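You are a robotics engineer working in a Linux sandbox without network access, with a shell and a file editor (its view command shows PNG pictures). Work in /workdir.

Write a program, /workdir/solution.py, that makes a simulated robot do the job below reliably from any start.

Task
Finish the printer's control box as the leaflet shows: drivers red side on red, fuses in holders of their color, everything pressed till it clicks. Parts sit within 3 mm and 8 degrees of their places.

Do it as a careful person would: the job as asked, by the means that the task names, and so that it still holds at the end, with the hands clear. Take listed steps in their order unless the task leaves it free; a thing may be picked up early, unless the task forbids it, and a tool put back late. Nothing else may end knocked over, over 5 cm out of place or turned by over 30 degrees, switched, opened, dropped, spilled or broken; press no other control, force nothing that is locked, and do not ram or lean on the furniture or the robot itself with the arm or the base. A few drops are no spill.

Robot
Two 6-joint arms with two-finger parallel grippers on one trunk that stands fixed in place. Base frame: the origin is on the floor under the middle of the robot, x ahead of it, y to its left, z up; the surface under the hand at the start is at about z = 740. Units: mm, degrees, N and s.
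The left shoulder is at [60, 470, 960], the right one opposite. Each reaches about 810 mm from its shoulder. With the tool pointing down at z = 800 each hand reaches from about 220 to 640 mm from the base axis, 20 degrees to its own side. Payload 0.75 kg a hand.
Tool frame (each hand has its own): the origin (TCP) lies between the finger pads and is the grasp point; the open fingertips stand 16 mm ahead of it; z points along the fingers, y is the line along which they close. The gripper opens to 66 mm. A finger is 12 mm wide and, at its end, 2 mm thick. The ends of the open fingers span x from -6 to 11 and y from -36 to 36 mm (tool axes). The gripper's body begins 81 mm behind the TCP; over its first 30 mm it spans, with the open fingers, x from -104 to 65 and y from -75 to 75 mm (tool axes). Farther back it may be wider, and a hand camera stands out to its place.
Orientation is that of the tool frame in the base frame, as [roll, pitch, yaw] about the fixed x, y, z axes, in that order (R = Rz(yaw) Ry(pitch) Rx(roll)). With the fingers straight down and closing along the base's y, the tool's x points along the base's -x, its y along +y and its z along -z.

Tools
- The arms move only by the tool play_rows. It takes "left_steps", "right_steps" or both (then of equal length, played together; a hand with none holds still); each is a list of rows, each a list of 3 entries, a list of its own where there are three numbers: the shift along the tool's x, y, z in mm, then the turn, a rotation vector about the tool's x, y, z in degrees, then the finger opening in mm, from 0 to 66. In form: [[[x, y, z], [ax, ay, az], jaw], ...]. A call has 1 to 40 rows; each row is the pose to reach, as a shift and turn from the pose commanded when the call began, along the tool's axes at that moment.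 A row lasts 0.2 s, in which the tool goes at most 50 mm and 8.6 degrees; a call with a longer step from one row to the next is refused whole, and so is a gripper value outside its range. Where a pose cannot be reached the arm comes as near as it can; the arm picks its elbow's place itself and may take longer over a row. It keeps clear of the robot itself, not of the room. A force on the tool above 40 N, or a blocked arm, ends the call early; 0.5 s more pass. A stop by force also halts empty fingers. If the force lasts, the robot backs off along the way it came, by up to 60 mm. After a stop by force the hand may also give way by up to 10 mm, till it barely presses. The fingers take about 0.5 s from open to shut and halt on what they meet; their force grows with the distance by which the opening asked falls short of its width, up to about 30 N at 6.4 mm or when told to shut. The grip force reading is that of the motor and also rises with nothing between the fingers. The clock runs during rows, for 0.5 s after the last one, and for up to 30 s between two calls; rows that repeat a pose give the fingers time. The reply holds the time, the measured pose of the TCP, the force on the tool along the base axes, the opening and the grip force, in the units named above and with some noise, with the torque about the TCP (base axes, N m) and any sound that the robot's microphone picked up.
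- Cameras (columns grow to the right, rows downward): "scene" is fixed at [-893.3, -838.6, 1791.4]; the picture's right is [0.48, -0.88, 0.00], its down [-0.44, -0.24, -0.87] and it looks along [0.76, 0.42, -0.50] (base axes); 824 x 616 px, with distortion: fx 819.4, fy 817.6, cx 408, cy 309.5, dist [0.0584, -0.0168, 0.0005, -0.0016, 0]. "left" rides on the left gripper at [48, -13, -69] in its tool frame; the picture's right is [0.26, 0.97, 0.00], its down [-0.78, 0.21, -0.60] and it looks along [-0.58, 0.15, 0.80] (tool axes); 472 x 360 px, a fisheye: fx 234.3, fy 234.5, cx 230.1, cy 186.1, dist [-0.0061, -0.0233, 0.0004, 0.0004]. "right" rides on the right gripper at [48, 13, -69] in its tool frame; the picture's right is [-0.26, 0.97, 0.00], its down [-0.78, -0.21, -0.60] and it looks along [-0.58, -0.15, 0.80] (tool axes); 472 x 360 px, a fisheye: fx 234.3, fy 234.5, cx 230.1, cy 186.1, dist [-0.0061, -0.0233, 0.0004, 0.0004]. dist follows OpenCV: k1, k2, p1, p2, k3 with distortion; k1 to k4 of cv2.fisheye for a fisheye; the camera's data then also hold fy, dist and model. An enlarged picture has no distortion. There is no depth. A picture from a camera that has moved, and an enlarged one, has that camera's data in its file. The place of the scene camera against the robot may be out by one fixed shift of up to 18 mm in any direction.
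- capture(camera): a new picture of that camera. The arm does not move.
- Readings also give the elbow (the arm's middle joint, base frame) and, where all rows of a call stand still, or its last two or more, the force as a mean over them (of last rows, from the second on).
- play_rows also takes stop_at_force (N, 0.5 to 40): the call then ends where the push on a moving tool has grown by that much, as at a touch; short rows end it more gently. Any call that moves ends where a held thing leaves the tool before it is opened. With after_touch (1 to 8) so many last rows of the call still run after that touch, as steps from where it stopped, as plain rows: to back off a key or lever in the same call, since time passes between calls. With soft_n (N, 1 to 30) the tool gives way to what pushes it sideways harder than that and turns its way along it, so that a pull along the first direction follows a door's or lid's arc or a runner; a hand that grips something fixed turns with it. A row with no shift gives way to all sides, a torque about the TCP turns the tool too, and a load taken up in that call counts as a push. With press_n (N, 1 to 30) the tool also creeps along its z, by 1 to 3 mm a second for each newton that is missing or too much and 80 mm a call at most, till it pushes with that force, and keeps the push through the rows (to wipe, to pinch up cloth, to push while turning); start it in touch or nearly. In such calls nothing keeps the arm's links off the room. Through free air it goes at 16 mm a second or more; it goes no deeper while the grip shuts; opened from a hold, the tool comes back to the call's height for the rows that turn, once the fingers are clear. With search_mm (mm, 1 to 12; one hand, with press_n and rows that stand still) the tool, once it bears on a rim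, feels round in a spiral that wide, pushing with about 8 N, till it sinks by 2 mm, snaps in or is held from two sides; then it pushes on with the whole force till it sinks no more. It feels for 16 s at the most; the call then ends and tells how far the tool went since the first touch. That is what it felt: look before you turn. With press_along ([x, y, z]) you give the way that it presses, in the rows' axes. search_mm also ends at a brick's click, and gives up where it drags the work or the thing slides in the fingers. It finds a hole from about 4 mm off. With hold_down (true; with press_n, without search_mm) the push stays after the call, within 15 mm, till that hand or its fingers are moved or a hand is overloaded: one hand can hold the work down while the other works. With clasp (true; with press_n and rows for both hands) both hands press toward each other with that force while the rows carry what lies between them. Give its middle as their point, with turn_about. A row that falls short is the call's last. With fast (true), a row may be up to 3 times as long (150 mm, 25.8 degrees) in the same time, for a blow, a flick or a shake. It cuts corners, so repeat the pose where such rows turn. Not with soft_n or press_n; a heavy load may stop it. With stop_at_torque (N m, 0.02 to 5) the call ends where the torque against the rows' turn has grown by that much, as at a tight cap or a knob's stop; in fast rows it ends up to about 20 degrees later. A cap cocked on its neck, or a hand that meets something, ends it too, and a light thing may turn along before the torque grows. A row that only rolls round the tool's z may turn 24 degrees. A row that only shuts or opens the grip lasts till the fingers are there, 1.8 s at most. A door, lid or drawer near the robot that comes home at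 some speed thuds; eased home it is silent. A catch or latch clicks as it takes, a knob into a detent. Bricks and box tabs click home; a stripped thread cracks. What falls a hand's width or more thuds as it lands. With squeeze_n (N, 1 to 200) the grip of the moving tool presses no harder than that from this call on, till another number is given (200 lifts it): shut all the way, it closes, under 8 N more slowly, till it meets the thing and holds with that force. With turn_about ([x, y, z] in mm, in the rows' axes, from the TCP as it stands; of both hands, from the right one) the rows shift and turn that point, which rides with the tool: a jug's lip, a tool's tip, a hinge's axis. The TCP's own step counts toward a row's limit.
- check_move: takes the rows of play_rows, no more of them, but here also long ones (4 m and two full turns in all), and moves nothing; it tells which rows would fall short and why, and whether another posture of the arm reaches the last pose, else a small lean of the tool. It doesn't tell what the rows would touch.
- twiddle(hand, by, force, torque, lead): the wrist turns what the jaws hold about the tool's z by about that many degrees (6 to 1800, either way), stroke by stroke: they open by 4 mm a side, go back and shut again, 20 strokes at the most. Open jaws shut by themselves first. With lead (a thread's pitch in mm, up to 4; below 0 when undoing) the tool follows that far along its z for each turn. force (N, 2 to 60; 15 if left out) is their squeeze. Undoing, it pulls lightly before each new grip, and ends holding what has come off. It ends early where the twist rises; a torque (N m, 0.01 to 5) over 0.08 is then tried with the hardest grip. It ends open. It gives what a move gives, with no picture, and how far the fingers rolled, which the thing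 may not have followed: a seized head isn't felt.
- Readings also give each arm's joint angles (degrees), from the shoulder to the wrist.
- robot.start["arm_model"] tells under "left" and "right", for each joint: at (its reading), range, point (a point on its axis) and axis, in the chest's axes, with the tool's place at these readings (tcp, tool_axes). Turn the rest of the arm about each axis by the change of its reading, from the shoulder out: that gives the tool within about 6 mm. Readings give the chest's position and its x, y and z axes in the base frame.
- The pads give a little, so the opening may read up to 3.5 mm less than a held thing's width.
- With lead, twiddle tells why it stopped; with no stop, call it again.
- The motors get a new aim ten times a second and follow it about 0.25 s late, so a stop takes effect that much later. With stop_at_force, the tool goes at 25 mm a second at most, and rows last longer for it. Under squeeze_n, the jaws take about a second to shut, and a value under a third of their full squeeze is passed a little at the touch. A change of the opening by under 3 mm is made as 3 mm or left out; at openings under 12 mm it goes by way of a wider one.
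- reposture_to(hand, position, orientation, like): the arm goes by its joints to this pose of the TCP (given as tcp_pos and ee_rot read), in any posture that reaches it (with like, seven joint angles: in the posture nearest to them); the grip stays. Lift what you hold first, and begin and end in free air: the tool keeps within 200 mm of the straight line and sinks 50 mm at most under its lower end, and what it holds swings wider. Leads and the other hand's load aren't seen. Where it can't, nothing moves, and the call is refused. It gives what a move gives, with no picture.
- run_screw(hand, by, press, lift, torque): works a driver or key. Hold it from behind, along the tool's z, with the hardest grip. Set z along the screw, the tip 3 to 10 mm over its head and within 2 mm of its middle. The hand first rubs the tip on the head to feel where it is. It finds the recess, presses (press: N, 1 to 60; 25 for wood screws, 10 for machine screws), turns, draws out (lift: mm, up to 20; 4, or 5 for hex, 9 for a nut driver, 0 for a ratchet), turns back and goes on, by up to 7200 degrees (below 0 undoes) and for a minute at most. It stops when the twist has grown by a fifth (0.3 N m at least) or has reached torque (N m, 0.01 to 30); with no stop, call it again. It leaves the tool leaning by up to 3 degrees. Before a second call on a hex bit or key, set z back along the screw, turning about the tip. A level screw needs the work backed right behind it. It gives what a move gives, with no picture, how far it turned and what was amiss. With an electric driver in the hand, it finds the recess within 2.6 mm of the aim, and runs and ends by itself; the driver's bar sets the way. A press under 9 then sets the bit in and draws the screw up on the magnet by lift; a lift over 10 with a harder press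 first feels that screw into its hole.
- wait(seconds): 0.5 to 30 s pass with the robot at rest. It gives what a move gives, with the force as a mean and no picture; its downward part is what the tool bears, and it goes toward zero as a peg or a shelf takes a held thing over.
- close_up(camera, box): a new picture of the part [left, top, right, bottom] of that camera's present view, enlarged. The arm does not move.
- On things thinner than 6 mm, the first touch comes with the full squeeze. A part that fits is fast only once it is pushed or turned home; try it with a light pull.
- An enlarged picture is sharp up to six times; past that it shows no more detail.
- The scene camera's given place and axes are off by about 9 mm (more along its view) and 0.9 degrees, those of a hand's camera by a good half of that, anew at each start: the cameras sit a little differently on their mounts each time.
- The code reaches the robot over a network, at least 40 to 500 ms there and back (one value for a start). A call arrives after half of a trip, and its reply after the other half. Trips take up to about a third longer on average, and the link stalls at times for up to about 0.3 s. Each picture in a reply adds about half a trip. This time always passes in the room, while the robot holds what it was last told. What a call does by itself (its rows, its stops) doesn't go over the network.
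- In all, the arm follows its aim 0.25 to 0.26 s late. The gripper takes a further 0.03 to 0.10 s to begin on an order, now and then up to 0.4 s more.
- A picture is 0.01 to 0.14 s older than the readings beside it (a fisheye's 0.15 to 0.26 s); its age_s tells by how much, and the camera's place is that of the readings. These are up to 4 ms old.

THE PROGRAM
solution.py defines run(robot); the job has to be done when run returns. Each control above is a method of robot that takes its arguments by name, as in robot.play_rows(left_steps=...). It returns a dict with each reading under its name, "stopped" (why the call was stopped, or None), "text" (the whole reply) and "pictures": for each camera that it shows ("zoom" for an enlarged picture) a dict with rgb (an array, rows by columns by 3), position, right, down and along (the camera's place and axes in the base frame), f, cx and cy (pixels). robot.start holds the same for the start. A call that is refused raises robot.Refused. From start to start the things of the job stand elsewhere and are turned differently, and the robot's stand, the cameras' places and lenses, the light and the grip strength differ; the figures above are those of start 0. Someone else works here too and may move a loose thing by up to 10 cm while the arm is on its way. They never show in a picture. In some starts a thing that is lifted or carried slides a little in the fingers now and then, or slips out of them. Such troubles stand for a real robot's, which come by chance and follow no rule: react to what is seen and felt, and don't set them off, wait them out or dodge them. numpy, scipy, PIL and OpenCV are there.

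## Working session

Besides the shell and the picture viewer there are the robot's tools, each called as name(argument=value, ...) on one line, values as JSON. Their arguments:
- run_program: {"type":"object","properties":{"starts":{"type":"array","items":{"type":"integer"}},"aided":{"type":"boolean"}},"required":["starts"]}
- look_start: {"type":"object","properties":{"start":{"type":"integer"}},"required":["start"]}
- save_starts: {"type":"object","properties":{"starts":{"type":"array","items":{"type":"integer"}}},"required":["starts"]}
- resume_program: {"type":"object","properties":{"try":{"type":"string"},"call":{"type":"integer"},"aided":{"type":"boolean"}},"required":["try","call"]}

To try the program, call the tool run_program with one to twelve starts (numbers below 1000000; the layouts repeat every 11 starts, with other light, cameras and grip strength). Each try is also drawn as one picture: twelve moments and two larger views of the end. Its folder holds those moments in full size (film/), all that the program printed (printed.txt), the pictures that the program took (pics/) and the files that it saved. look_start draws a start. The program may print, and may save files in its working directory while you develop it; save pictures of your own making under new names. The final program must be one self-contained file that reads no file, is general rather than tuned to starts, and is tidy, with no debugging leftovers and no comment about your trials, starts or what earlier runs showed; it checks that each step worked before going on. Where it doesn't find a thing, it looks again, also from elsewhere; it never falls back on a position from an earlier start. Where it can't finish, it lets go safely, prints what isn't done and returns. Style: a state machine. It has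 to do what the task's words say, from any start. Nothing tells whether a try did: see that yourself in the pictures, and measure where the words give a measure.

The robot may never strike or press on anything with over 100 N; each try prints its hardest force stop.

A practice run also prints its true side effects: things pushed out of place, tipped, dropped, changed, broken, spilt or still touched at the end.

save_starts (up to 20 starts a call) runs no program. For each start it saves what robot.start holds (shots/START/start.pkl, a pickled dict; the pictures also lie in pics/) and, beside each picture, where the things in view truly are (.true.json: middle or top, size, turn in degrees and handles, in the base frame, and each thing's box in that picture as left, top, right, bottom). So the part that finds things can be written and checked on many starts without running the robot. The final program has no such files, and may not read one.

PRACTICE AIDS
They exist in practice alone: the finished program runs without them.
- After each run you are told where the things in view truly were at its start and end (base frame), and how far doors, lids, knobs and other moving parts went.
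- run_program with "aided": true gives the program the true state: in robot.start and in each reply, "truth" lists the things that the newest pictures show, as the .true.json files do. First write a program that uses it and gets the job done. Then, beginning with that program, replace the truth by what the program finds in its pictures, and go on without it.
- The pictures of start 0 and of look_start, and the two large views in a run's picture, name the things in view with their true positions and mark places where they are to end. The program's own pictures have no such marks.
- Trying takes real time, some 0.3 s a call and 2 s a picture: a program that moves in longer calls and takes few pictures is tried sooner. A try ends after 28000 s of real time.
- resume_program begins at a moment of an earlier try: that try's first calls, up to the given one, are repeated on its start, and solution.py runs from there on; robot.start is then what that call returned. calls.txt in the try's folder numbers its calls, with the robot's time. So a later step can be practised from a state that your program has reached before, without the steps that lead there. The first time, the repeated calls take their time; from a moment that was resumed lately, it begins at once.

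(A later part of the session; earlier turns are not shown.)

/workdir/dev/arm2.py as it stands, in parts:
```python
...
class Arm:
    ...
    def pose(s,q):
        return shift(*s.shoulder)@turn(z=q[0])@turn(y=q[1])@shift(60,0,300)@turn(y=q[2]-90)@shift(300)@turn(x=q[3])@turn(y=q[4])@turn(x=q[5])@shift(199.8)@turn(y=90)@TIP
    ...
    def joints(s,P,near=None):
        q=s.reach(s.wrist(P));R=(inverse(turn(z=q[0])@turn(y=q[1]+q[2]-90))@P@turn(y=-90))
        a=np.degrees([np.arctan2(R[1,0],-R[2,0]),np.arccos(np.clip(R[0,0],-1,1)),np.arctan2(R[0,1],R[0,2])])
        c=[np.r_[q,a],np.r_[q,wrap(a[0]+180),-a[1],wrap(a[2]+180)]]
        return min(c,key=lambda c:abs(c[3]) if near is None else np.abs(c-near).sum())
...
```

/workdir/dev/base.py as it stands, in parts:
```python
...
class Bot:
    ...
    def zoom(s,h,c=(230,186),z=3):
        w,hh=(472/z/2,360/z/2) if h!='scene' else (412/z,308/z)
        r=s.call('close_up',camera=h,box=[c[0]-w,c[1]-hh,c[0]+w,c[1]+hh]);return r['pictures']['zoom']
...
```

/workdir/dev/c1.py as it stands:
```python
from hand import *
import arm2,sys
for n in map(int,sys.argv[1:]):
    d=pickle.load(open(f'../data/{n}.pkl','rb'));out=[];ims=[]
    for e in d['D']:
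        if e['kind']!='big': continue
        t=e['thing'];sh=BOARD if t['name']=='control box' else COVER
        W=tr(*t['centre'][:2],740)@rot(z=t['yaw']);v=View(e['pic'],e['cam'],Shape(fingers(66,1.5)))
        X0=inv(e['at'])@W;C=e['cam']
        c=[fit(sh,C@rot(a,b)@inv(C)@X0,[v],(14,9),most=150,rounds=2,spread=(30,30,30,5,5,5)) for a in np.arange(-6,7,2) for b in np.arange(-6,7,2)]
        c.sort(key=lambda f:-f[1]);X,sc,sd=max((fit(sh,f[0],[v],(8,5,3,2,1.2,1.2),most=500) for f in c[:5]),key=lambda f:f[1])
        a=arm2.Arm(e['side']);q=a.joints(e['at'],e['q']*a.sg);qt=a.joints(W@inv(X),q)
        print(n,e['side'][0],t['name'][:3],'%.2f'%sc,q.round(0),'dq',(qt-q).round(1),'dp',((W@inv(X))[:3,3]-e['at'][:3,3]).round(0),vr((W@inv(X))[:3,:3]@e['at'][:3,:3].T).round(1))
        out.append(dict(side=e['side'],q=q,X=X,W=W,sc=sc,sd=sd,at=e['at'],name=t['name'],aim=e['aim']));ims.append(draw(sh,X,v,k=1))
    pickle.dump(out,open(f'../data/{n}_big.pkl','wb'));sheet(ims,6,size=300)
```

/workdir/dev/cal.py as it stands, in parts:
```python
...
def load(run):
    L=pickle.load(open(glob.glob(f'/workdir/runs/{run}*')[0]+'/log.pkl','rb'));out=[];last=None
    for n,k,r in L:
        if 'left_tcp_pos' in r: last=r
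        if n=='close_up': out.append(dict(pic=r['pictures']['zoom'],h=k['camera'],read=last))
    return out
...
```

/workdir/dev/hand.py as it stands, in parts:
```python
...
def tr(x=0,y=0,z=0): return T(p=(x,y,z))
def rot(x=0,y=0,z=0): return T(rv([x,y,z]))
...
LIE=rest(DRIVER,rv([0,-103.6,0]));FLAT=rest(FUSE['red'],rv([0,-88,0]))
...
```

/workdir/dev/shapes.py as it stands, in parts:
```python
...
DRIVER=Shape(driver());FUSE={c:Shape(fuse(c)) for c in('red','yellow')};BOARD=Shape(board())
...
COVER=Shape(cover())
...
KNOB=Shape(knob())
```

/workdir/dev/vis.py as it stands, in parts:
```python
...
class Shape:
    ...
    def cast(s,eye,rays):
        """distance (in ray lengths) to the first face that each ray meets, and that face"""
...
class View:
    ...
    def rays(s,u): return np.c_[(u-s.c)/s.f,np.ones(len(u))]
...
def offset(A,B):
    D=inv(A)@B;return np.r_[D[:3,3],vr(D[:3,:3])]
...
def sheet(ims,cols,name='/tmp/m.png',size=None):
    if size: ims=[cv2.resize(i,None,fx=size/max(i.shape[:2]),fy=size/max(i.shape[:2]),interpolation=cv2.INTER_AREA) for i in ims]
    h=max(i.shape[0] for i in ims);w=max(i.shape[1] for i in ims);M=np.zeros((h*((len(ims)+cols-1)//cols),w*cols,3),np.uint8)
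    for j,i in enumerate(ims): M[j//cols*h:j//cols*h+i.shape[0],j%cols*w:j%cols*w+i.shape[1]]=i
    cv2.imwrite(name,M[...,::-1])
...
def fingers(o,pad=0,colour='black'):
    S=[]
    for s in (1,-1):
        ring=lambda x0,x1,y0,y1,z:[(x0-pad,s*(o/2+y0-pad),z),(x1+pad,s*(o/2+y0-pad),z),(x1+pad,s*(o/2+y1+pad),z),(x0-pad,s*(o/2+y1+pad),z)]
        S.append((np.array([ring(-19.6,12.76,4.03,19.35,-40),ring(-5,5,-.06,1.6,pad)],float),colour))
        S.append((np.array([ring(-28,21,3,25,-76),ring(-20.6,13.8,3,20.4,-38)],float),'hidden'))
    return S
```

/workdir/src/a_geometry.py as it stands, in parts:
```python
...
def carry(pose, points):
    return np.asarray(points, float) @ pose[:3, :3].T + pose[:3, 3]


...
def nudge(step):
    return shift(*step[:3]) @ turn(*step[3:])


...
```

View /tmp/m.png

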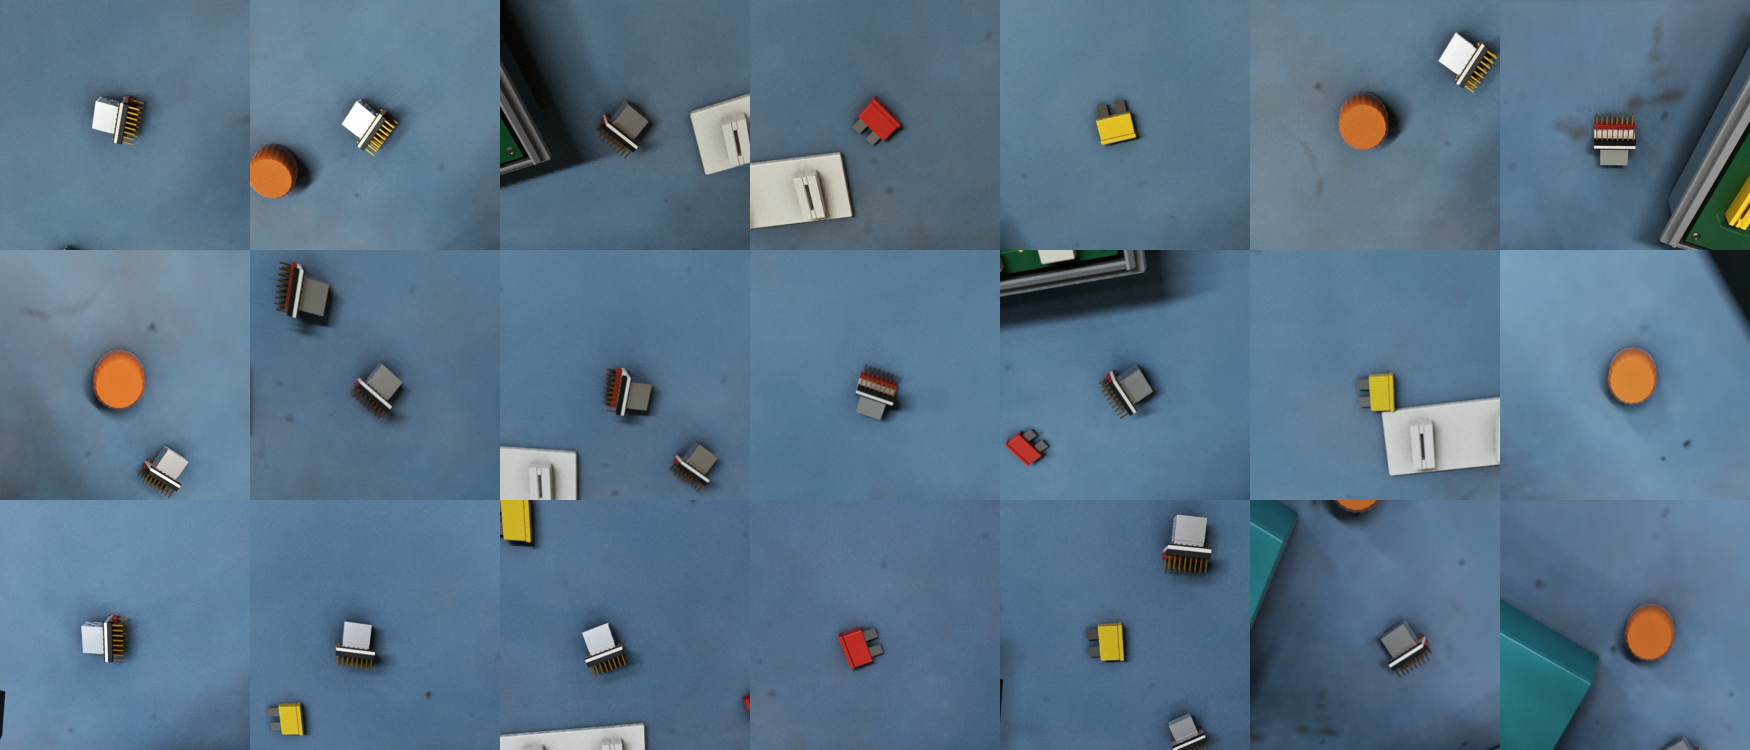

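run_program(starts=[11,12,14,15,17,19,20,21], aided=true)

```text
start 11: the program ran to its end; ended at 83 s after 55 calls; force stops 0; side effects: none; picture: runs/028_start11/film.png
truly, at the start (base frame, mm): control box middle [620.0, -102.0, 784.0], turned 90.0 degrees; stepper driver middle [300.0, 68.0, 747.0], turned -118.0 degrees; stepper driver middle [480.0, 91.0, 747.0], turned 145.0 degrees; stepper driver middle [496.0, -108.0, 747.0], turned 156.0 degrees; stepper driver middle [422.0, -118.0, 747.0], turned -45.0 degrees; red fuse middle [593.0, 170.0, 743.0], turned -141.0 degrees; yellow fuse middle [495.0, 133.0, 743.0], turned -180.0 degrees; box cover middle [550.0, -367.0, 768.0], turned 28.0 degrees; menu knob middle [428.0, -229.0, 749.0], turned -43.0 degrees; fuse rack middle [647.0, 105.0, 746.0], turned -90.0 degrees
truly, at the end (base frame, mm): control box middle [620.0, -102.0, 784.0], turned 90.0 degrees; stepper driver middle [300.0, 68.0, 747.0], turned -118.0 degrees; stepper driver middle [480.0, 91.0, 747.0], turned 145.0 degrees; stepper driver middle [496.0, -108.0, 747.0], turned 156.0 degrees; stepper driver middle [422.0, -118.0, 747.0], turned -45.0 degrees; red fuse middle [593.0, 170.0, 743.0], turned -141.0 degrees; yellow fuse middle [495.0, 133.0, 743.0], turned -180.0 degrees; box cover middle [550.0, -367.0, 768.0], turned 28.0 degrees; menu knob middle [428.0, -229.0, 749.0], turned -43.0 degrees
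left fingers [-2.51 -2.45  5.81] 0.78
right fingers [ 1.91  2.76 -1.02] 0.73

start 12: the program ran to its end; ended at 105 s after 57 calls; force stops 0; side effects: none; picture: runs/028_start12/film.png
truly, at the start (base frame, mm): control box middle [394.0, -30.0, 784.0], turned 90.0 degrees; stepper driver middle [464.0, 196.0, 747.0], turned -76.0 degrees; stepper driver middle [473.0, 131.0, 747.0], turned 112.0 degrees; stepper driver middle [674.0, 122.0, 747.0], turned 80.0 degrees; stepper driver middle [533.0, -23.0, 747.0], turned -67.0 degrees; red fuse middle [533.0, -72.0, 743.0], turned -3.0 degrees; yellow fuse middle [295.0, 82.0, 743.0], turned -165.0 degrees; box cover middle [557.0, -237.0, 768.0], turned -174.0 degrees; menu knob middle [536.0, 97.0, 749.0], turned 33.0 degrees
truly, at the end (base frame, mm): control box middle [394.0, -30.0, 784.0], turned 90.0 degrees; stepper driver middle [464.0, 196.0, 747.0], turned -76.0 degrees; stepper driver middle [473.0, 131.0, 747.0], turned 112.0 degrees; stepper driver middle [674.0, 122.0, 747.0], turned 80.0 degrees; stepper driver middle [533.0, -23.0, 747.0], turned -67.0 degrees; red fuse middle [533.0, -72.0, 743.0], turned -3.0 degrees; yellow fuse middle [295.0, 82.0, 743.0], turned -165.0 degrees; box cover middle [557.0, -237.0, 768.0], turned -174.0 degrees; menu knob middle [536.0, 97.0, 749.0], turned 33.0 degrees
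left fingers [ 8.03 -0.13 -7.39] 0.69
right fingers [-4.65  2.63  5.04] 0.64

start 14: the program ran to its end; ended at 97 s after 55 calls; force stops 0; side effects: none; picture: runs/028_start14/film.png
truly, at the start (base frame, mm): control box middle [531.0, -99.0, 784.0], turned 75.0 degrees; stepper driver middle [401.0, 172.0, 747.0], turned -53.0 degrees; stepper driver middle [379.0, -76.0, 747.0], turned -139.0 degrees; stepper driver middle [336.0, 53.0, 747.0], turned 111.0 degrees; stepper driver middle [417.0, 50.0, 747.0], turned 153.0 degrees; red fuse middle [580.0, -232.0, 743.0], turned 111.0 degrees; yellow fuse middle [421.0, 105.0, 743.0], turned 110.0 degrees; box cover middle [530.0, -371.0, 768.0], turned -25.0 degrees; menu knob middle [371.0, -156.0, 749.0], turned 95.0 degrees; fuse rack middle [647.0, 105.0, 746.0], turned -90.0 degrees
truly, at the end (base frame, mm): control box middle [531.0, -99.0, 784.0], turned 75.0 degrees; stepper driver middle [401.0, 172.0, 747.0], turned -53.0 degrees; stepper driver middle [379.0, -76.0, 747.0], turned -139.0 degrees; stepper driver middle [336.0, 53.0, 747.0], turned 111.0 degrees; stepper driver middle [417.0, 50.0, 747.0], turned 153.0 degrees; red fuse middle [580.0, -232.0, 743.0], turned 111.0 degrees; yellow fuse middle [421.0, 105.0, 743.0], turned 110.0 degrees; box cover middle [530.0, -371.0, 768.0], turned -25.0 degrees; menu knob middle [371.0, -156.0, 749.0], turned 95.0 degrees
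left fingers [-4.08  7.09  4.34] 0.8
right fingers [-9.23  5.42 10.14] 0.78

start 15: the program ran to its end; ended at 87 s after 57 calls; force stops 0; side effects: none; picture: runs/028_start15/film.png
truly, at the start (base frame, mm): control box middle [555.0, -6.0, 784.0], turned -7.0 degrees; stepper driver middle [585.0, 391.0, 747.0], turned 8.0 degrees; stepper driver middle [470.0, 272.0, 747.0], turned 56.0 degrees; stepper driver middle [392.0, 126.0, 747.0], turned -59.0 degrees; stepper driver middle [453.0, 121.0, 747.0], turned 126.0 degrees; red fuse middle [492.0, 318.0, 743.0], turned -119.0 degrees; yellow fuse middle [581.0, 220.0, 743.0], turned 45.0 degrees; box cover middle [553.0, -211.0, 768.0], turned -102.0 degrees; menu knob middle [408.0, -91.0, 749.0], turned 123.0 degrees; fuse rack middle [647.0, 255.0, 746.0], turned -90.0 degrees
truly, at the end (base frame, mm): control box middle [555.0, -6.0, 784.0], turned -7.0 degrees; stepper driver middle [470.0, 272.0, 747.0], turned 56.0 degrees; stepper driver middle [392.0, 126.0, 747.0], turned -59.0 degrees; stepper driver middle [453.0, 121.0, 747.0], turned 126.0 degrees; yellow fuse middle [581.0, 220.0, 743.0], turned 45.0 degrees; box cover middle [553.0, -211.0, 768.0], turned -102.0 degrees; menu knob middle [408.0, -91.0, 749.0], turned 123.0 degrees
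left fingers [-5.6   4.4   7.79] 0.79
right fingers [-1.51  1.8   1.05] 0.73

start 17: the program ran to its end; ended at 92 s after 57 calls; force stops 0; side effects: none; picture: runs/028_start17/film.png
truly, at the start (base frame, mm): control box middle [391.0, -71.0, 784.0], turned -35.0 degrees; stepper driver middle [512.0, 93.0, 747.0], turned 105.0 degrees; stepper driver middle [464.0, 201.0, 747.0], turned 63.0 degrees; stepper driver middle [551.0, 108.0, 747.0], turned -177.0 degrees; stepper driver middle [554.0, 177.0, 747.0], turned -151.0 degrees; red fuse middle [562.0, 30.0, 743.0], turned -40.0 degrees; yellow fuse middle [465.0, 77.0, 743.0], turned -103.0 degrees; box cover middle [647.0, -108.0, 768.0], turned 99.0 degrees; menu knob middle [448.0, -246.0, 749.0], turned 59.0 degrees; fuse rack middle [647.0, 205.0, 746.0], turned -90.0 degrees
truly, at the end (base frame, mm): control box middle [391.0, -71.0, 784.0], turned -35.0 degrees; stepper driver middle [512.0, 93.0, 747.0], turned 105.0 degrees; stepper driver middle [464.0, 201.0, 747.0], turned 63.0 degrees; stepper driver middle [551.0, 108.0, 747.0], turned -177.0 degrees; stepper driver middle [554.0, 177.0, 747.0], turned -151.0 degrees; red fuse middle [562.0, 30.0, 743.0], turned -40.0 degrees; yellow fuse middle [465.0, 77.0, 743.0], turned -103.0 degrees; box cover middle [647.0, -108.0, 768.0], turned 99.0 degrees; menu knob middle [448.0, -246.0, 749.0], turned 59.0 degrees
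left fingers [ 0.36  0.09 -2.83] 0.76
right fingers [ 5.34 -1.24 -1.75] 0.77

start 19: the program ran to its end; ended at 85 s after 57 calls; force stops 0; side effects: none; picture: runs/028_start19/film.png
truly, at the start (base frame, mm): control box middle [538.0, 22.0, 784.0], turned 7.0 degrees; stepper driver middle [444.0, 215.0, 747.0], turned 54.0 degrees; stepper driver middle [531.0, 206.0, 747.0], turned 87.0 degrees; stepper driver middle [344.0, 87.0, 747.0], turned -130.0 degrees; stepper driver middle [544.0, 155.0, 747.0], turned -30.0 degrees; red fuse middle [637.0, 197.0, 743.0], turned -52.0 degrees; yellow fuse middle [493.0, 140.0, 743.0], turned 21.0 degrees; box cover middle [510.0, -222.0, 768.0], turned -103.0 degrees; menu knob middle [326.0, -43.0, 749.0], turned -67.0 degrees; fuse rack middle [647.0, 305.0, 746.0], turned -90.0 degrees
truly, at the end (base frame, mm): control box middle [538.0, 22.0, 784.0], turned 7.0 degrees; stepper driver middle [444.0, 215.0, 747.0], turned 54.0 degrees; stepper driver middle [531.0, 206.0, 747.0], turned 87.0 degrees; stepper driver middle [344.0, 87.0, 747.0], turned -130.0 degrees; stepper driver middle [544.0, 155.0, 747.0], turned -30.0 degrees; red fuse middle [637.0, 197.0, 743.0], turned -52.0 degrees; yellow fuse middle [493.0, 140.0, 743.0], turned 21.0 degrees; box cover middle [510.0, -222.0, 768.0], turned -103.0 degrees; menu knob middle [326.0, -43.0, 749.0], turned -67.0 degrees
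left fingers [ 6.02  0.63 -0.33] 0.8
right fingers [ 0.88 -2.48  5.86] 0.75

start 20: the program ran to its end; ended at 90 s after 57 calls; force stops 0; side effects: none; picture: runs/028_start20/film.png
truly, at the start (base frame, mm): control box middle [568.0, -65.0, 784.0], turned -53.0 degrees; stepper driver middle [554.0, 107.0, 747.0], turned -141.0 degrees; stepper driver middle [312.0, 98.0, 747.0], turned -93.0 degrees; stepper driver middle [538.0, 211.0, 747.0], turned 18.0 degrees; stepper driver middle [615.0, 234.0, 747.0], turned -65.0 degrees; red fuse middle [426.0, 42.0, 743.0], turned 123.0 degrees; yellow fuse middle [479.0, 143.0, 743.0], turned -136.0 degrees; box cover middle [581.0, -317.0, 768.0], turned -106.0 degrees; menu knob middle [403.0, -240.0, 749.0], turned 122.0 degrees; fuse rack middle [647.0, 155.0, 746.0], turned -90.0 degrees
truly, at the end (base frame, mm): control box middle [568.0, -65.0, 784.0], turned -53.0 degrees; stepper driver middle [554.0, 107.0, 747.0], turned -141.0 degrees; stepper driver middle [312.0, 98.0, 747.0], turned -93.0 degrees; stepper driver middle [538.0, 211.0, 747.0], turned 18.0 degrees; stepper driver middle [615.0, 234.0, 747.0], turned -65.0 degrees; red fuse middle [426.0, 42.0, 743.0], turned 123.0 degrees; yellow fuse middle [479.0, 143.0, 743.0], turned -136.0 degrees; box cover middle [581.0, -317.0, 768.0], turned -106.0 degrees; menu knob middle [403.0, -240.0, 749.0], turned 122.0 degrees
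left fingers [-1.34  2.62  1.15] 0.8
right fingers [-7.5  -2.31 10.76] 0.75

start 21: the program ran to its end; ended at 80 s after 55 calls; force stops 0; side effects: none; picture: runs/028_start21/film.png
truly, at the start (base frame, mm): control box middle [631.0, -68.0, 784.0], turned 17.0 degrees; stepper driver middle [329.0, -42.0, 747.0], turned -98.0 degrees; stepper driver middle [325.0, -94.0, 747.0], turned -15.0 degrees; stepper driver middle [483.0, 88.0, 747.0], turned 104.0 degrees; stepper driver middle [533.0, 132.0, 747.0], turned 84.0 degrees; red fuse middle [510.0, 172.0, 743.0], turned -149.0 degrees; yellow fuse middle [419.0, 162.0, 743.0], turned -81.0 degrees; box cover middle [540.0, -425.0, 768.0], turned -154.0 degrees; menu knob middle [496.0, -257.0, 749.0], turned -147.0 degrees
truly, at the end (base frame, mm): control box middle [631.0, -68.0, 784.0], turned 17.0 degrees; stepper driver middle [329.0, -42.0, 747.0], turned -98.0 degrees; stepper driver middle [325.0, -94.0, 747.0], turned -15.0 degrees; stepper driver middle [483.0, 88.0, 747.0], turned 104.0 degrees; stepper driver middle [533.0, 132.0, 747.0], turned 84.0 degrees; red fuse middle [510.0, 172.0, 743.0], turned -149.0 degrees; yellow fuse middle [419.0, 162.0, 743.0], turned -81.0 degrees; box cover middle [540.0, -425.0, 768.0], turned -154.0 degrees; menu knob middle [496.0, -257.0, 749.0], turned -147.0 degrees
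left fingers [ 0.93 -2.77 -4.35] 0.77
right fingers [-7.37 -2.23  1.91] 0.68
```

```bash
cd /workdir; for r in 015 016 017 019 020 021 022 023; do echo $r $(ls runs/${r}_start1/*.png | xargs -n1 basename | grep -v film | tr '\n' ' '); done; cat dev/sh.py
```

```text
015 b0.png b1.png b2.png b3.png b4.png b5.png b6.png
016 c0.png c1.png c2.png c3.png c4.png c5.png d0.png d1.png
017
019 a0.png a1.png a2.png a4.png
020 a0.png a1.png a2.png a4.png a5.png b0.png b1.png b2.png b3.png b4.png b5.png b6.png
021 a0.png a1.png a2.png a4.png a5.png b0.png b1.png b2.png b3.png b4.png b5.png b6.png
022 c0.png c1.png c2.png c3.png c4.png d0.png d1.png d2.png
023 f0.png f1.png f2.png f3.png f4.png f5.png
import sys,glob,cv2,numpy as np
# usage: sh.py run cols size names...
run=sorted(glob.glob(f'/workdir/runs/{sys.argv[1]}*'))[-1];c=int(sys.argv[2]);S=int(sys.argv[3])
f=[x for n in sys.argv[4:] for x in sorted(glob.glob(f'{run}/{n}.png')+glob.glob(f'{run}/{n}.jpg'))]
M=np.zeros((S*((len(f)+c-1)//c),S*c,3),np.uint8)
for i,x in enumerate(f):
    im=cv2.imread(x);k=S/max(im.shape[:2]);im=cv2.resize(im,None,fx=k,fy=k,interpolation=cv2.INTER_AREA)[:S,:S]
    cv2.putText(im,x.split('/')[-1][:-4],(3,14),0,.5,(0,255,255),1);M[i//c*S:i//c*S+im.shape[0],i%c*S:i%c*S+im.shape[1]]=im
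cv2.imwrite('/tmp/m.png',M);print(len(f))
```

```bash
cd /workdir; python3 - <<'E'
import cv2,glob,numpy as np,sys
sys.path.insert(0,'dev')
from vis import sheet
f=sorted(glob.glob('runs/021_start1/pics/*zoom.png'))[-4:]+sorted(glob.glob('runs/022_start1/pics/*zoom.png'))[:2]+sorted(glob.glob('runs/015_start1/pics/*zoom.png'))[-2:]
print(f);sheet([(255*(cv2.imread(x)[...,::-1]/255.)**.7).astype(np.uint8) for x in f],4,size=440)
E
```

```text
['runs/021_start1/pics/160_zoom.png', 'runs/021_start1/pics/161_zoom.png', 'runs/021_start1/pics/164_zoom.png', 'runs/021_start1/pics/165_zoom.png', 'runs/022_start1/pics/166_zoom.png', 'runs/022_start1/pics/170_zoom.png', 'runs/015_start1/pics/052_zoom.png', 'runs/015_start1/pics/055_zoom.png']
```

View /tmp/m.png

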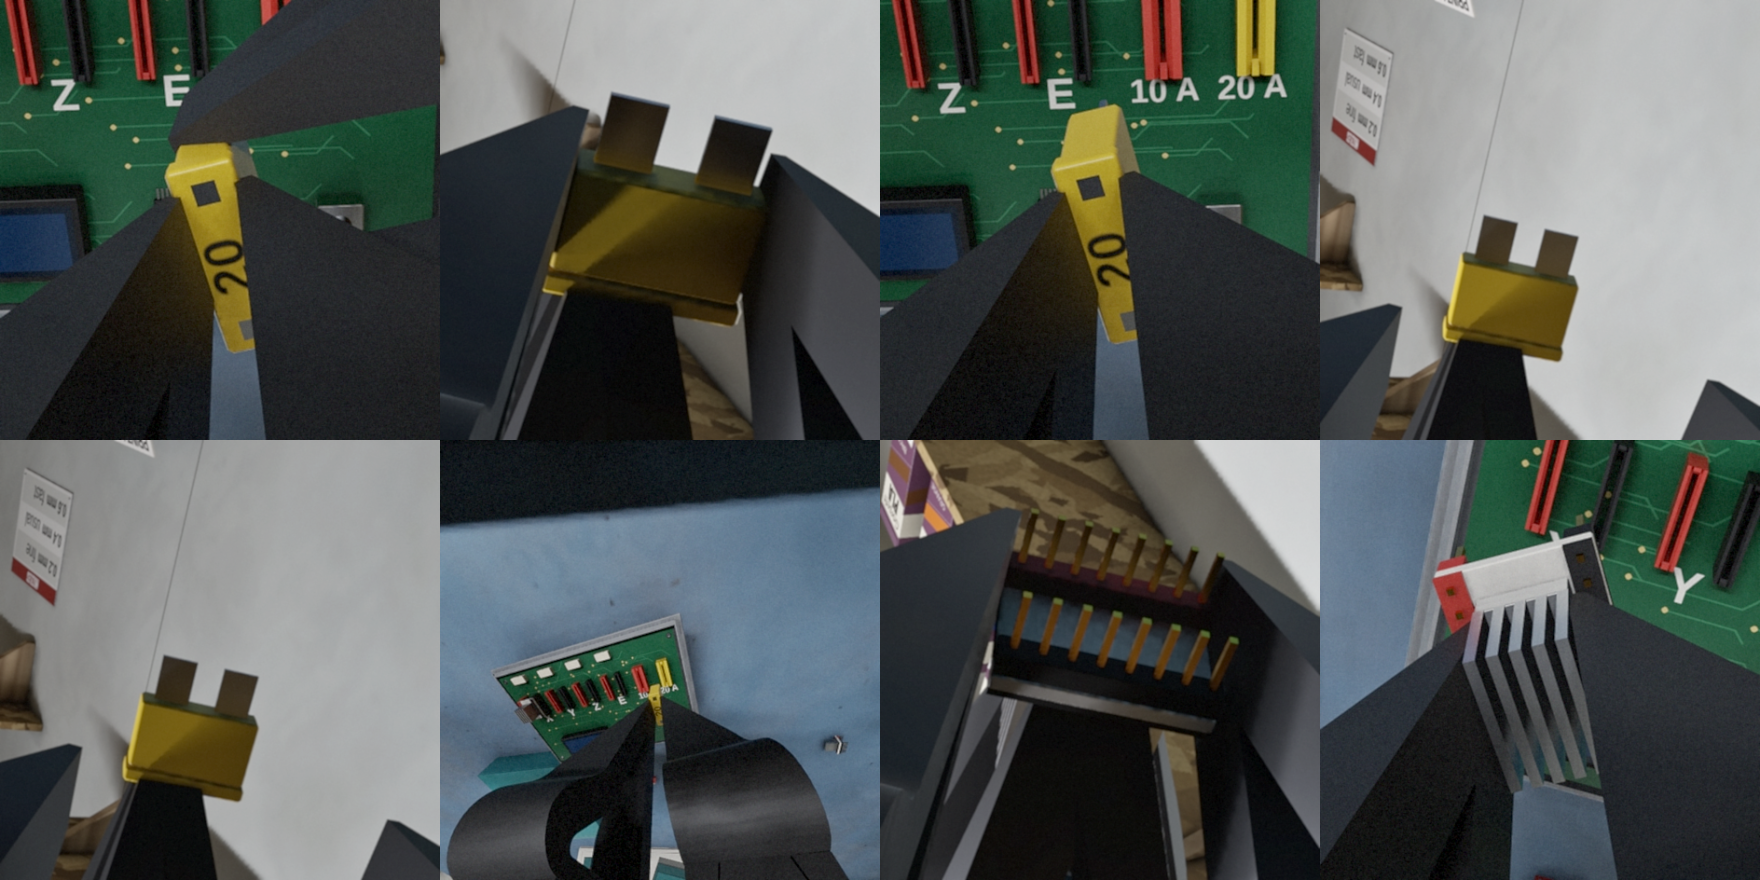

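```bash
cd /workdir
cd dev; cat > c5.py <<'E'
from hand import *
import arm2,sys
from scipy.optimize import least_squares
def model(a,q,x): return a.pose(q+x[:6])@nudge(x[6:12])
out={}
for n in map(int,sys.argv[1:]):
    d=pickle.load(open(f'../data/{n}.pkl','rb'));E=pickle.load(open(f'../data/{n}_big.pkl','rb'));cal={}
    for side in('left','right'):
        a=arm2.Arm(side);F=[e for e in E if e['side']==side and e['sc']>.5]
        def res(x,raw=False):
            r=np.array([offset(e['W'],model(a,e['q'],x)@e['X']) for e in F])
            return r if raw else np.r_[(r/[1,1,1.5,.35,.35,.35]).ravel(),x/np.r_[[2]*6,[3]*3,[.6]*3]]
        x=least_squares(res,np.zeros(12),loss='soft_l1').x;r=res(x,True);cal[side]=x
        print(n,side,len(F),'%.1f/%.2f'%(np.sqrt((r[:,:3]**2).sum(1).mean()),np.sqrt((r[:,3:]**2).sum(1).mean())),x.round(1),np.round([e['sc'] for e in E if e['side']==side],2))
    pickle.dump(cal,open(f'../data/{n}_cal.pkl','wb'))
E
export OMP_NUM_THREADS=1 OPENBLAS_NUM_THREADS=1; (python3 c1.py 11 12 14 15 >/dev/null & python3 c1.py 17 19 20 21 > /dev/null; wait); python3 c5.py 11 12 13 14 15 16 17 18 19 20 21
```

```text
11 left 3 1.4/0.40 [ 0.4 -1.   0.8 -2.7 -1.9 -0.3  4.1 -2.  -1.3  0.1 -0.2 -0. ] [0.51 0.5  0.54 0.5  0.53]
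11 right 6 3.1/0.67 [ 0.7 -0.9  1.  -0.9 -3.3  2.9  5.5  0.9 -3.   0.7 -0.2  0.1] [0.52 0.57 0.61 0.52 0.54 0.82]
12 left 6 1.1/0.80 [ 0.7 -0.3  0.8 -1.8 -0.9 -1.3 -0.1 -1.7 -2.5 -0.1  0.1 -0.1] [0.7  0.61 0.72 0.63 0.59 0.71]
12 right 6 1.2/0.37 [-0.2  0.1 -0.2 -0.3  0.8  2.2 -1.  -1.  -0.2 -0.3 -0.1  0.1] [0.68 0.67 0.81 0.7  0.66 0.78]
13 left 10 2.3/0.83 [-1.5  0.5  0.2  3.4 -1.7 -0.5 -2.5 -1.4 -6.8  0.1  0.6 -0. ] [0.58 0.65 0.58 0.64 0.66 0.67 0.63 0.69 0.65 0.52]
13 right 12 3.1/0.62 [ 0.3 -0.2  0.3 -1.  -0.7 -1.4 -5.8  4.3 13.3 -0.3  0.5 -0.1] [0.63 0.71 0.84 0.64 0.7  0.71 0.61 0.64 0.85 0.69 0.66 0.75]
14 left 5 0.6/0.40 [-0.6 -0.4  0.2  1.3 -1.2  4.2  1.9 -2.2  0.4 -0.4  0.5  0.2] [0.55 0.66 0.51 0.6  0.69]
14 right 6 2.7/0.58 [-0.5 -0.7  1.1  1.6 -1.1  0.4  0.   0.1 -1.9  0.2  0.1  0. ] [0.74 0.68 0.81 0.75 0.76 0.87]
15 left 6 0.8/0.38 [ 0.4 -0.3  0.3 -0.7  0.1  1.7 -0.7  0.1 -0.4 -0.1  0.2  0.1] [0.61 0.65 0.78 0.75 0.65 0.72]
15 right 6 1.3/0.38 [-0.4 -0.7  1.   1.3 -1.5  7.5  0.7  0.5 -1.5  0.2  0.1  0.2] [0.69 0.69 0.86 0.7  0.7  0.77]
16 left 12 1.8/0.56 [-0.2  0.1 -0.4  0.6  0.8  0.5 -1.5  0.8  0.2  0.4  0.3  0. ] [0.57 0.6  0.77 0.63 0.6  0.78 0.63 0.57 0.69 0.57 0.57 0.7 ]
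16 right 12 1.8/0.55 [ 0.6 -0.2  0.6 -1.9 -1.2 -1.7 -1.7  1.2 -1.6  0.7 -0.1 -0.1] [0.68 0.65 0.8  0.72 0.71 0.8  0.68 0.62 0.79 0.66 0.67 0.79]
17 left 6 0.9/0.18 [-0.6  0.4 -0.4  1.3 -0.6 -2.4  1.2 -0.5 -2.8  0.4  0.7 -0.1] [0.71 0.74 0.69 0.66 0.73 0.79]
17 right 6 1.0/0.86 [-0.2  0.5 -1.   0.1  1.5 -0.5 -0.9  0.7 -1.7 -0.4  0.3 -0. ] [0.66 0.64 0.73 0.6  0.63 0.73]
18 left 12 1.5/0.36 [-1.3  0.7 -0.8  3.9  0.8  1.6 -1.4 -1.1 -2.  -0.2  0.9  0.1] [0.68 0.67 0.72 0.66 0.59 0.72 0.68 0.7  0.72 0.67 0.58 0.71]
18 right 12 7.3/0.74 [ 1.3  0.4 -0.1 -5.1  1.4 -2.7 -1.  -0.3  1.6 -0.2  0.8 -0.1] [0.62 0.61 0.74 0.52 0.56 0.68 0.58 0.6  0.71 0.58 0.61 0.61]
19 left 6 1.9/0.56 [ 1.1  0.5 -1.1 -1.1  2.8  0.9  0.3  1.8 -0.4  0.3 -0.1  0.1] [0.65 0.65 0.73 0.69 0.66 0.74]
19 right 6 6.9/3.46 [-1.7 -0.1 -0.4  3.   1.7  2.1  0.3  0.1 -0.2 -0.8  1.1  0.1] [0.63 0.63 0.69 0.61 0.64 0.62]
20 left 6 1.8/0.43 [-0.6 -0.5  0.4  0.7 -1.2  2.4  0.5 -0.  -1.7 -0.1  0.6  0.1] [0.63 0.66 0.68 0.64 0.64 0.63]
20 right 6 1.7/0.96 [-0.5  0.6 -0.8  0.6  0.8  0.3 -1.2  1.8 -2.4 -0.   0.4  0. ] [0.58 0.58 0.72 0.66 0.66 0.77]
21 left 5 1.1/0.21 [-0.4  0.5 -0.6  1.5  1.5  1.2 -1.7  2.8  0.2 -0.1  0.9  0.1] [0.57 0.53 0.6  0.65 0.6 ]
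21 right 6 1.4/0.67 [-0.4  0.4 -0.3 -0.4  1.4 -1.5 -3.7  1.9 -1.4 -0.5  0.5 -0.1] [0.62 0.61 0.83 0.66 0.63 0.77]
```

```bash
cd /workdir/dev; cat > c6.py <<'E'
from hand import *
import arm2,sys
def labels(sh,X,v,step=2):
    g=np.stack(np.meshgrid(np.arange(0,472,step),np.arange(0,472,step)),-1).reshape(-1,2).astype(float)
    u=v.px(carry(inv(v.cam)@X,sh.corners));ok=((g>u.min(0)-12)&(g<u.max(0)+12)).all(1);lab=np.full(len(g),-1);M=inv(v.cam)@X
    z,f=sh.cast(inv(M)[:3,3],v.rays(g[ok])@M[:3,:3]);l=np.where(np.isfinite(z),sh.paint[f],NAMES.index('table'))
    zs,_=v.screen.cast(v.cam[:3,3],v.rays(g[ok])@v.cam[:3,:3].T);l[np.isfinite(zs)]=-1;lab[ok]=l
    lab=lab.reshape(472//step,-1).astype(np.int16);k=np.ones((2,2),np.uint8);return np.where(cv2.erode(lab,k)==cv2.dilate(lab,k),lab,-1)
S=[];P=[]
for n in range(11,22):
    d=pickle.load(open(f'../data/{n}.pkl','rb'));cal=pickle.load(open(f'../data/{n}_cal.pkl','rb'));B=iter(pickle.load(open(f'../data/{n}_big.pkl','rb')))
    for i,e in enumerate(d['D']):
        if e['kind']=='fish': continue
        t=e['thing'];v=View(e['pic'],e['cam'],Shape(fingers(66,2)));nm=t['name']
        if e['kind']=='big':
            b=next(B);X,sc=b['X'],b['sc'];sh=BOARD if nm=='control box' else COVER
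        else:
            a=arm2.Arm(e['side']);x=cal[e['side']];H=a.pose(a.joints(e['at'],e['q']*a.sg)+x[:6])@nudge(x[6:])
            sh,R,c,dy=(DRIVER,LIE,5.8,180) if 'driver' in nm else (KNOB,np.eye(4),9,0) if 'knob' in nm else (FUSE[nm.split()[0]],FLAT,3,0)
            W=rot(z=t['yaw']+dy)@R;W[:2,3]=t['centre'][:2]-carry(W,(0,0,c))[:2];W[2,3]+=740
            X,sc,sd=max((fit(sh,inv(H)@tr(x,y)@W,[v],(6,4,2.5,1.5,1.2),spread=(3,3,3,2,2,2),most=400) for x in(-2.5,0,2.5) for y in(-2.5,0,2.5)),key=lambda f:f[1])
            P.append(dict(n=n,i=i,name=nm,X=X,H=H,W=W,sc=sc))
        if sc<.5: continue
        lab=labels(sh,X,v);im=cv2.GaussianBlur(v.rgb.astype(np.float32),(0,0),1)[::2,::2]
        for k in np.unique(lab[lab>=0]):
            px=im[lab==k];S.append((n,e['side'],nm,NAMES[k],px[np.random.permutation(len(px))[:300]]))
pickle.dump((S,P),open('../data/paint.pkl','wb'))
E
time python3 c6.py; cat > c7.py <<'E'
from hand import *
S,P=pickle.load(open('../data/paint.pkl','rb'))
for nm in sorted({p['name'] for p in P}):
    Q=[p for p in P if p['name']==nm];e=np.array([(p['H']@p['X'])[:3,3]-p['W'][:3,3] for p in Q]);print(nm,np.percentile([p['sc'] for p in Q],[0,25,50,100]),np.median(e,0),np.percentile(np.abs(e),80,axis=0))
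def feat(p):
    L=p.mean(1)+15;return np.c_[np.log(L/130),(p[:,0]-p[:,1])/L,((p[:,0]+p[:,1])/2-p[:,2])/L]
for key in sorted({(s[3],s[2][-6:] if s[3] in('grey','red','yellow','white','black') else '') for s in S}):
    f=feat(np.concatenate([s[4] for s in S if s[3]==key[0] and s[2].endswith(key[1])]));print('%-22s'%(key,),*[np.percentile(f[:,j],[3,16,50,84,97]) for j in range(3)])
for n in range(11,22): print(n,[np.median(feat(np.concatenate([s[4] for s in S if s[0]==n and s[1]==h and s[3]==k])),0) for h in('left','right') for k in('table',)], [np.median(feat(np.concatenate([s[4] for s in S if s[0]==n and s[1]==h and s[3]=='grey' and s[2]=='control box'])),0) for h in('left','right')])
E
python3 c7.py
```

```text
menu knob [0.04 0.46 0.5  0.55] [ 0.66  0.83 -2.31] [1.94 2.86 2.68]
red fuse [0.63 0.69 0.73 0.83] [ 0.97  0.58 -0.99] [1.82 1.99 1.6 ]
stepper driver [0.48 0.64 0.69 0.84] [-0.32 -0.19  1.28] [1.52 2.32 2.52]
yellow fuse [0.61 0.67 0.72 0.75] [ 0.45 -0.72 -0.67] [0.91 1.44 1.72]
('black', ' cover')    [-2.09 -1.76 -0.77 -0.49 -0.27] [-0.68 -0.62 -0.54 -0.32 -0.02] [-0.42 -0.36 -0.27 -0.16 -0.01]
('black', 'driver')    [-1.49 -1.33 -1.05 -0.63 -0.3 ] [-0.07 -0.01  0.03  0.07  0.18] [-0.12 -0.03  0.03  0.11  0.29]
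('black', 'ol box')    [-2.   -1.8  -1.36 -0.98 -0.68] [-0.35 -0.16 -0.04  0.02  0.11] [-0.33 -0.06  0.02  0.09  0.15]
('gold', '')           [-1.12 -0.85 -0.59 -0.27  0.11] [0.05 0.15 0.27 0.39 0.67] [0.12 0.31 0.58 0.73 0.83]
('green', '')          [-1.31 -0.95 -0.74 -0.52 -0.04] [-0.89 -0.82 -0.6  -0.38 -0.08] [0.01 0.05 0.12 0.18 0.3 ]
('grey', ' cover')     [-0.57 -0.45 -0.33 -0.19  0.01] [-0.35 -0.11 -0.05 -0.    0.02] [-0.19 -0.1  -0.04  0.04  0.1 ]
('grey', 'd fuse')     [-0.44 -0.4  -0.23 -0.06  0.06] [-0.04 -0.01  0.03  0.07  0.28] [-0.04  0.01  0.07  0.12  0.19]
('grey', 'driver')     [-0.36 -0.12  0.08  0.53  0.73] [-0.04 -0.02  0.01  0.04  0.08] [-0.12 -0.02  0.03  0.12  0.16]
('grey', 'ol box')     [-1.37 -0.83 -0.28  0.13  0.33] [-0.4  -0.2  -0.05 -0.    0.02] [-0.36 -0.24 -0.05  0.04  0.1 ]
('grey', 'w fuse')     [-0.54 -0.45 -0.35 -0.12 -0.02] [-0.05 -0.02  0.04  0.07  0.13] [-0.04  0.    0.08  0.14  0.42]
('navy', '')           [-1.03 -0.91 -0.75 -0.61 -0.45] [-0.41 -0.38 -0.29 -0.2  -0.14] [-0.79 -0.73 -0.57 -0.39 -0.27]
('orange', '')         [-0.32 -0.08  0.06  0.12  0.13] [0.45 0.55 0.66 0.73 0.77] [0.38 0.73 0.82 0.86 0.88]
('red', 'd fuse')      [-0.81 -0.34 -0.24 -0.1  -0.02] [0.83 1.21 1.37 1.44 1.48] [0.37 0.66 0.78 0.83 0.86]
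('red', 'driver')      [-1.56 -1.11 -0.64 -0.47 -0.23] [0.43 0.7  1.07 1.2  1.29] [0.28 0.49 0.65 0.72 0.78]
('red', 'ol box')      [-1.71 -1.15 -0.67 -0.33 -0.09] [0.47 0.88 1.19 1.36 1.47] [0.34 0.53 0.67 0.77 0.83]
('table', '')          [-1.18 -0.42 -0.11  0.07  0.26] [-0.28 -0.24 -0.2  -0.14 -0.01] [-0.39 -0.34 -0.27 -0.18  0.02]
('teal', '')           [-1.18 -0.56 -0.15  0.02  0.16] [-0.74 -0.71 -0.66 -0.56 -0.37] [-0.48 -0.43 -0.36 -0.29 -0.19]
('white', 'driver')    [-0.64  0.02  0.46  0.6   0.68] [-0.02 -0.01  0.02  0.08  0.29] [-0.09 -0.    0.04  0.09  0.33]
('white', 'ol box')    [-0.62  0.13  0.45  0.59  0.68] [-0.04 -0.01  0.01  0.04  0.07] [-0.    0.05  0.09  0.14  0.25]
('yellow', 'ol box')   [-1.19 -0.48 -0.06  0.21  0.37] [0.07 0.14 0.22 0.3  0.38] [0.58 0.77 0.92 1.02 1.07]
('yellow', 'w fuse')   [-0.23  0.06  0.2   0.26  0.31] [0.12 0.16 0.19 0.21 0.25] [0.69 0.89 0.99 1.03 1.04]
11 [array([-0.23, -0.21, -0.4 ], dtype=float32), array([-0.23, -0.17, -0.24], dtype=float32)] [array([-0.52, -0.15, -0.2 ], dtype=float32), array([-0.42, -0.17, -0.15], dtype=float32)]
12 [array([-0.04, -0.16, -0.17], dtype=float32), array([-0.03, -0.17, -0.2 ], dtype=float32)] [array([-0.13,  0.03,  0.07], dtype=float32), array([-0.27, -0.01,  0.04], dtype=float32)]
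13 [array([-0.11, -0.19, -0.24], dtype=float32), array([-0.12, -0.19, -0.25], dtype=float32)] [array([-0.24, -0.02,  0.01], dtype=float32), array([-0.19, -0.02, -0.01], dtype=float32)]
14 [array([-0.03, -0.17, -0.26], dtype=float32), array([ 0.1 , -0.18, -0.27], dtype=float32)] [array([-0.53, -0.05, -0.02], dtype=float32), array([ 0.04, -0.01, -0.02], dtype=float32)]
15 [array([-0.07, -0.19, -0.25], dtype=float32), array([-0.1 , -0.23, -0.32], dtype=float32)] [array([-0.41, -0.03, -0.01], dtype=float32), array([-0.1 , -0.08, -0.07], dtype=float32)]
16 [array([-0.06, -0.22, -0.3 ], dtype=float32), array([ 0.07, -0.23, -0.31], dtype=float32)] [array([-0.3 , -0.06, -0.07], dtype=float32), array([ 0.  , -0.06, -0.07], dtype=float32)]
17 [array([-0.11, -0.2 , -0.23], dtype=float32), array([-0.08, -0.17, -0.18], dtype=float32)] [array([-0.31, -0.01,  0.03], dtype=float32), array([-0.08,  0.  ,  0.06], dtype=float32)]
18 [array([-0.12, -0.23, -0.34], dtype=float32), array([-0.13, -0.23, -0.35], dtype=float32)] [array([-0.33, -0.05, -0.08], dtype=float32), array([-0.35, -0.17, -0.15], dtype=float32)]
19 [array([-0.17, -0.21, -0.29], dtype=float32), array([-0.14, -0.21, -0.3 ], dtype=float32)] [array([-0.43, -0.05, -0.04], dtype=float32), array([-0.22, -0.06, -0.06], dtype=float32)]
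20 [array([-0.12, -0.2 , -0.32], dtype=float32), array([-0.18, -0.2 , -0.32], dtype=float32)] [array([-0.35, -0.03, -0.07], dtype=float32), array([-0.14, -0.02, -0.06], dtype=float32)]
21 [array([-0.13, -0.2 , -0.23], dtype=float32), array([-0.16, -0.18, -0.23], dtype=float32)] [array([-0.66, -0.11, -0.03], dtype=float32), array([-0.39, -0.02,  0.01], dtype=float32)]
real	0m31.008s
user	0m58.531s
sys	0m0.675s
```

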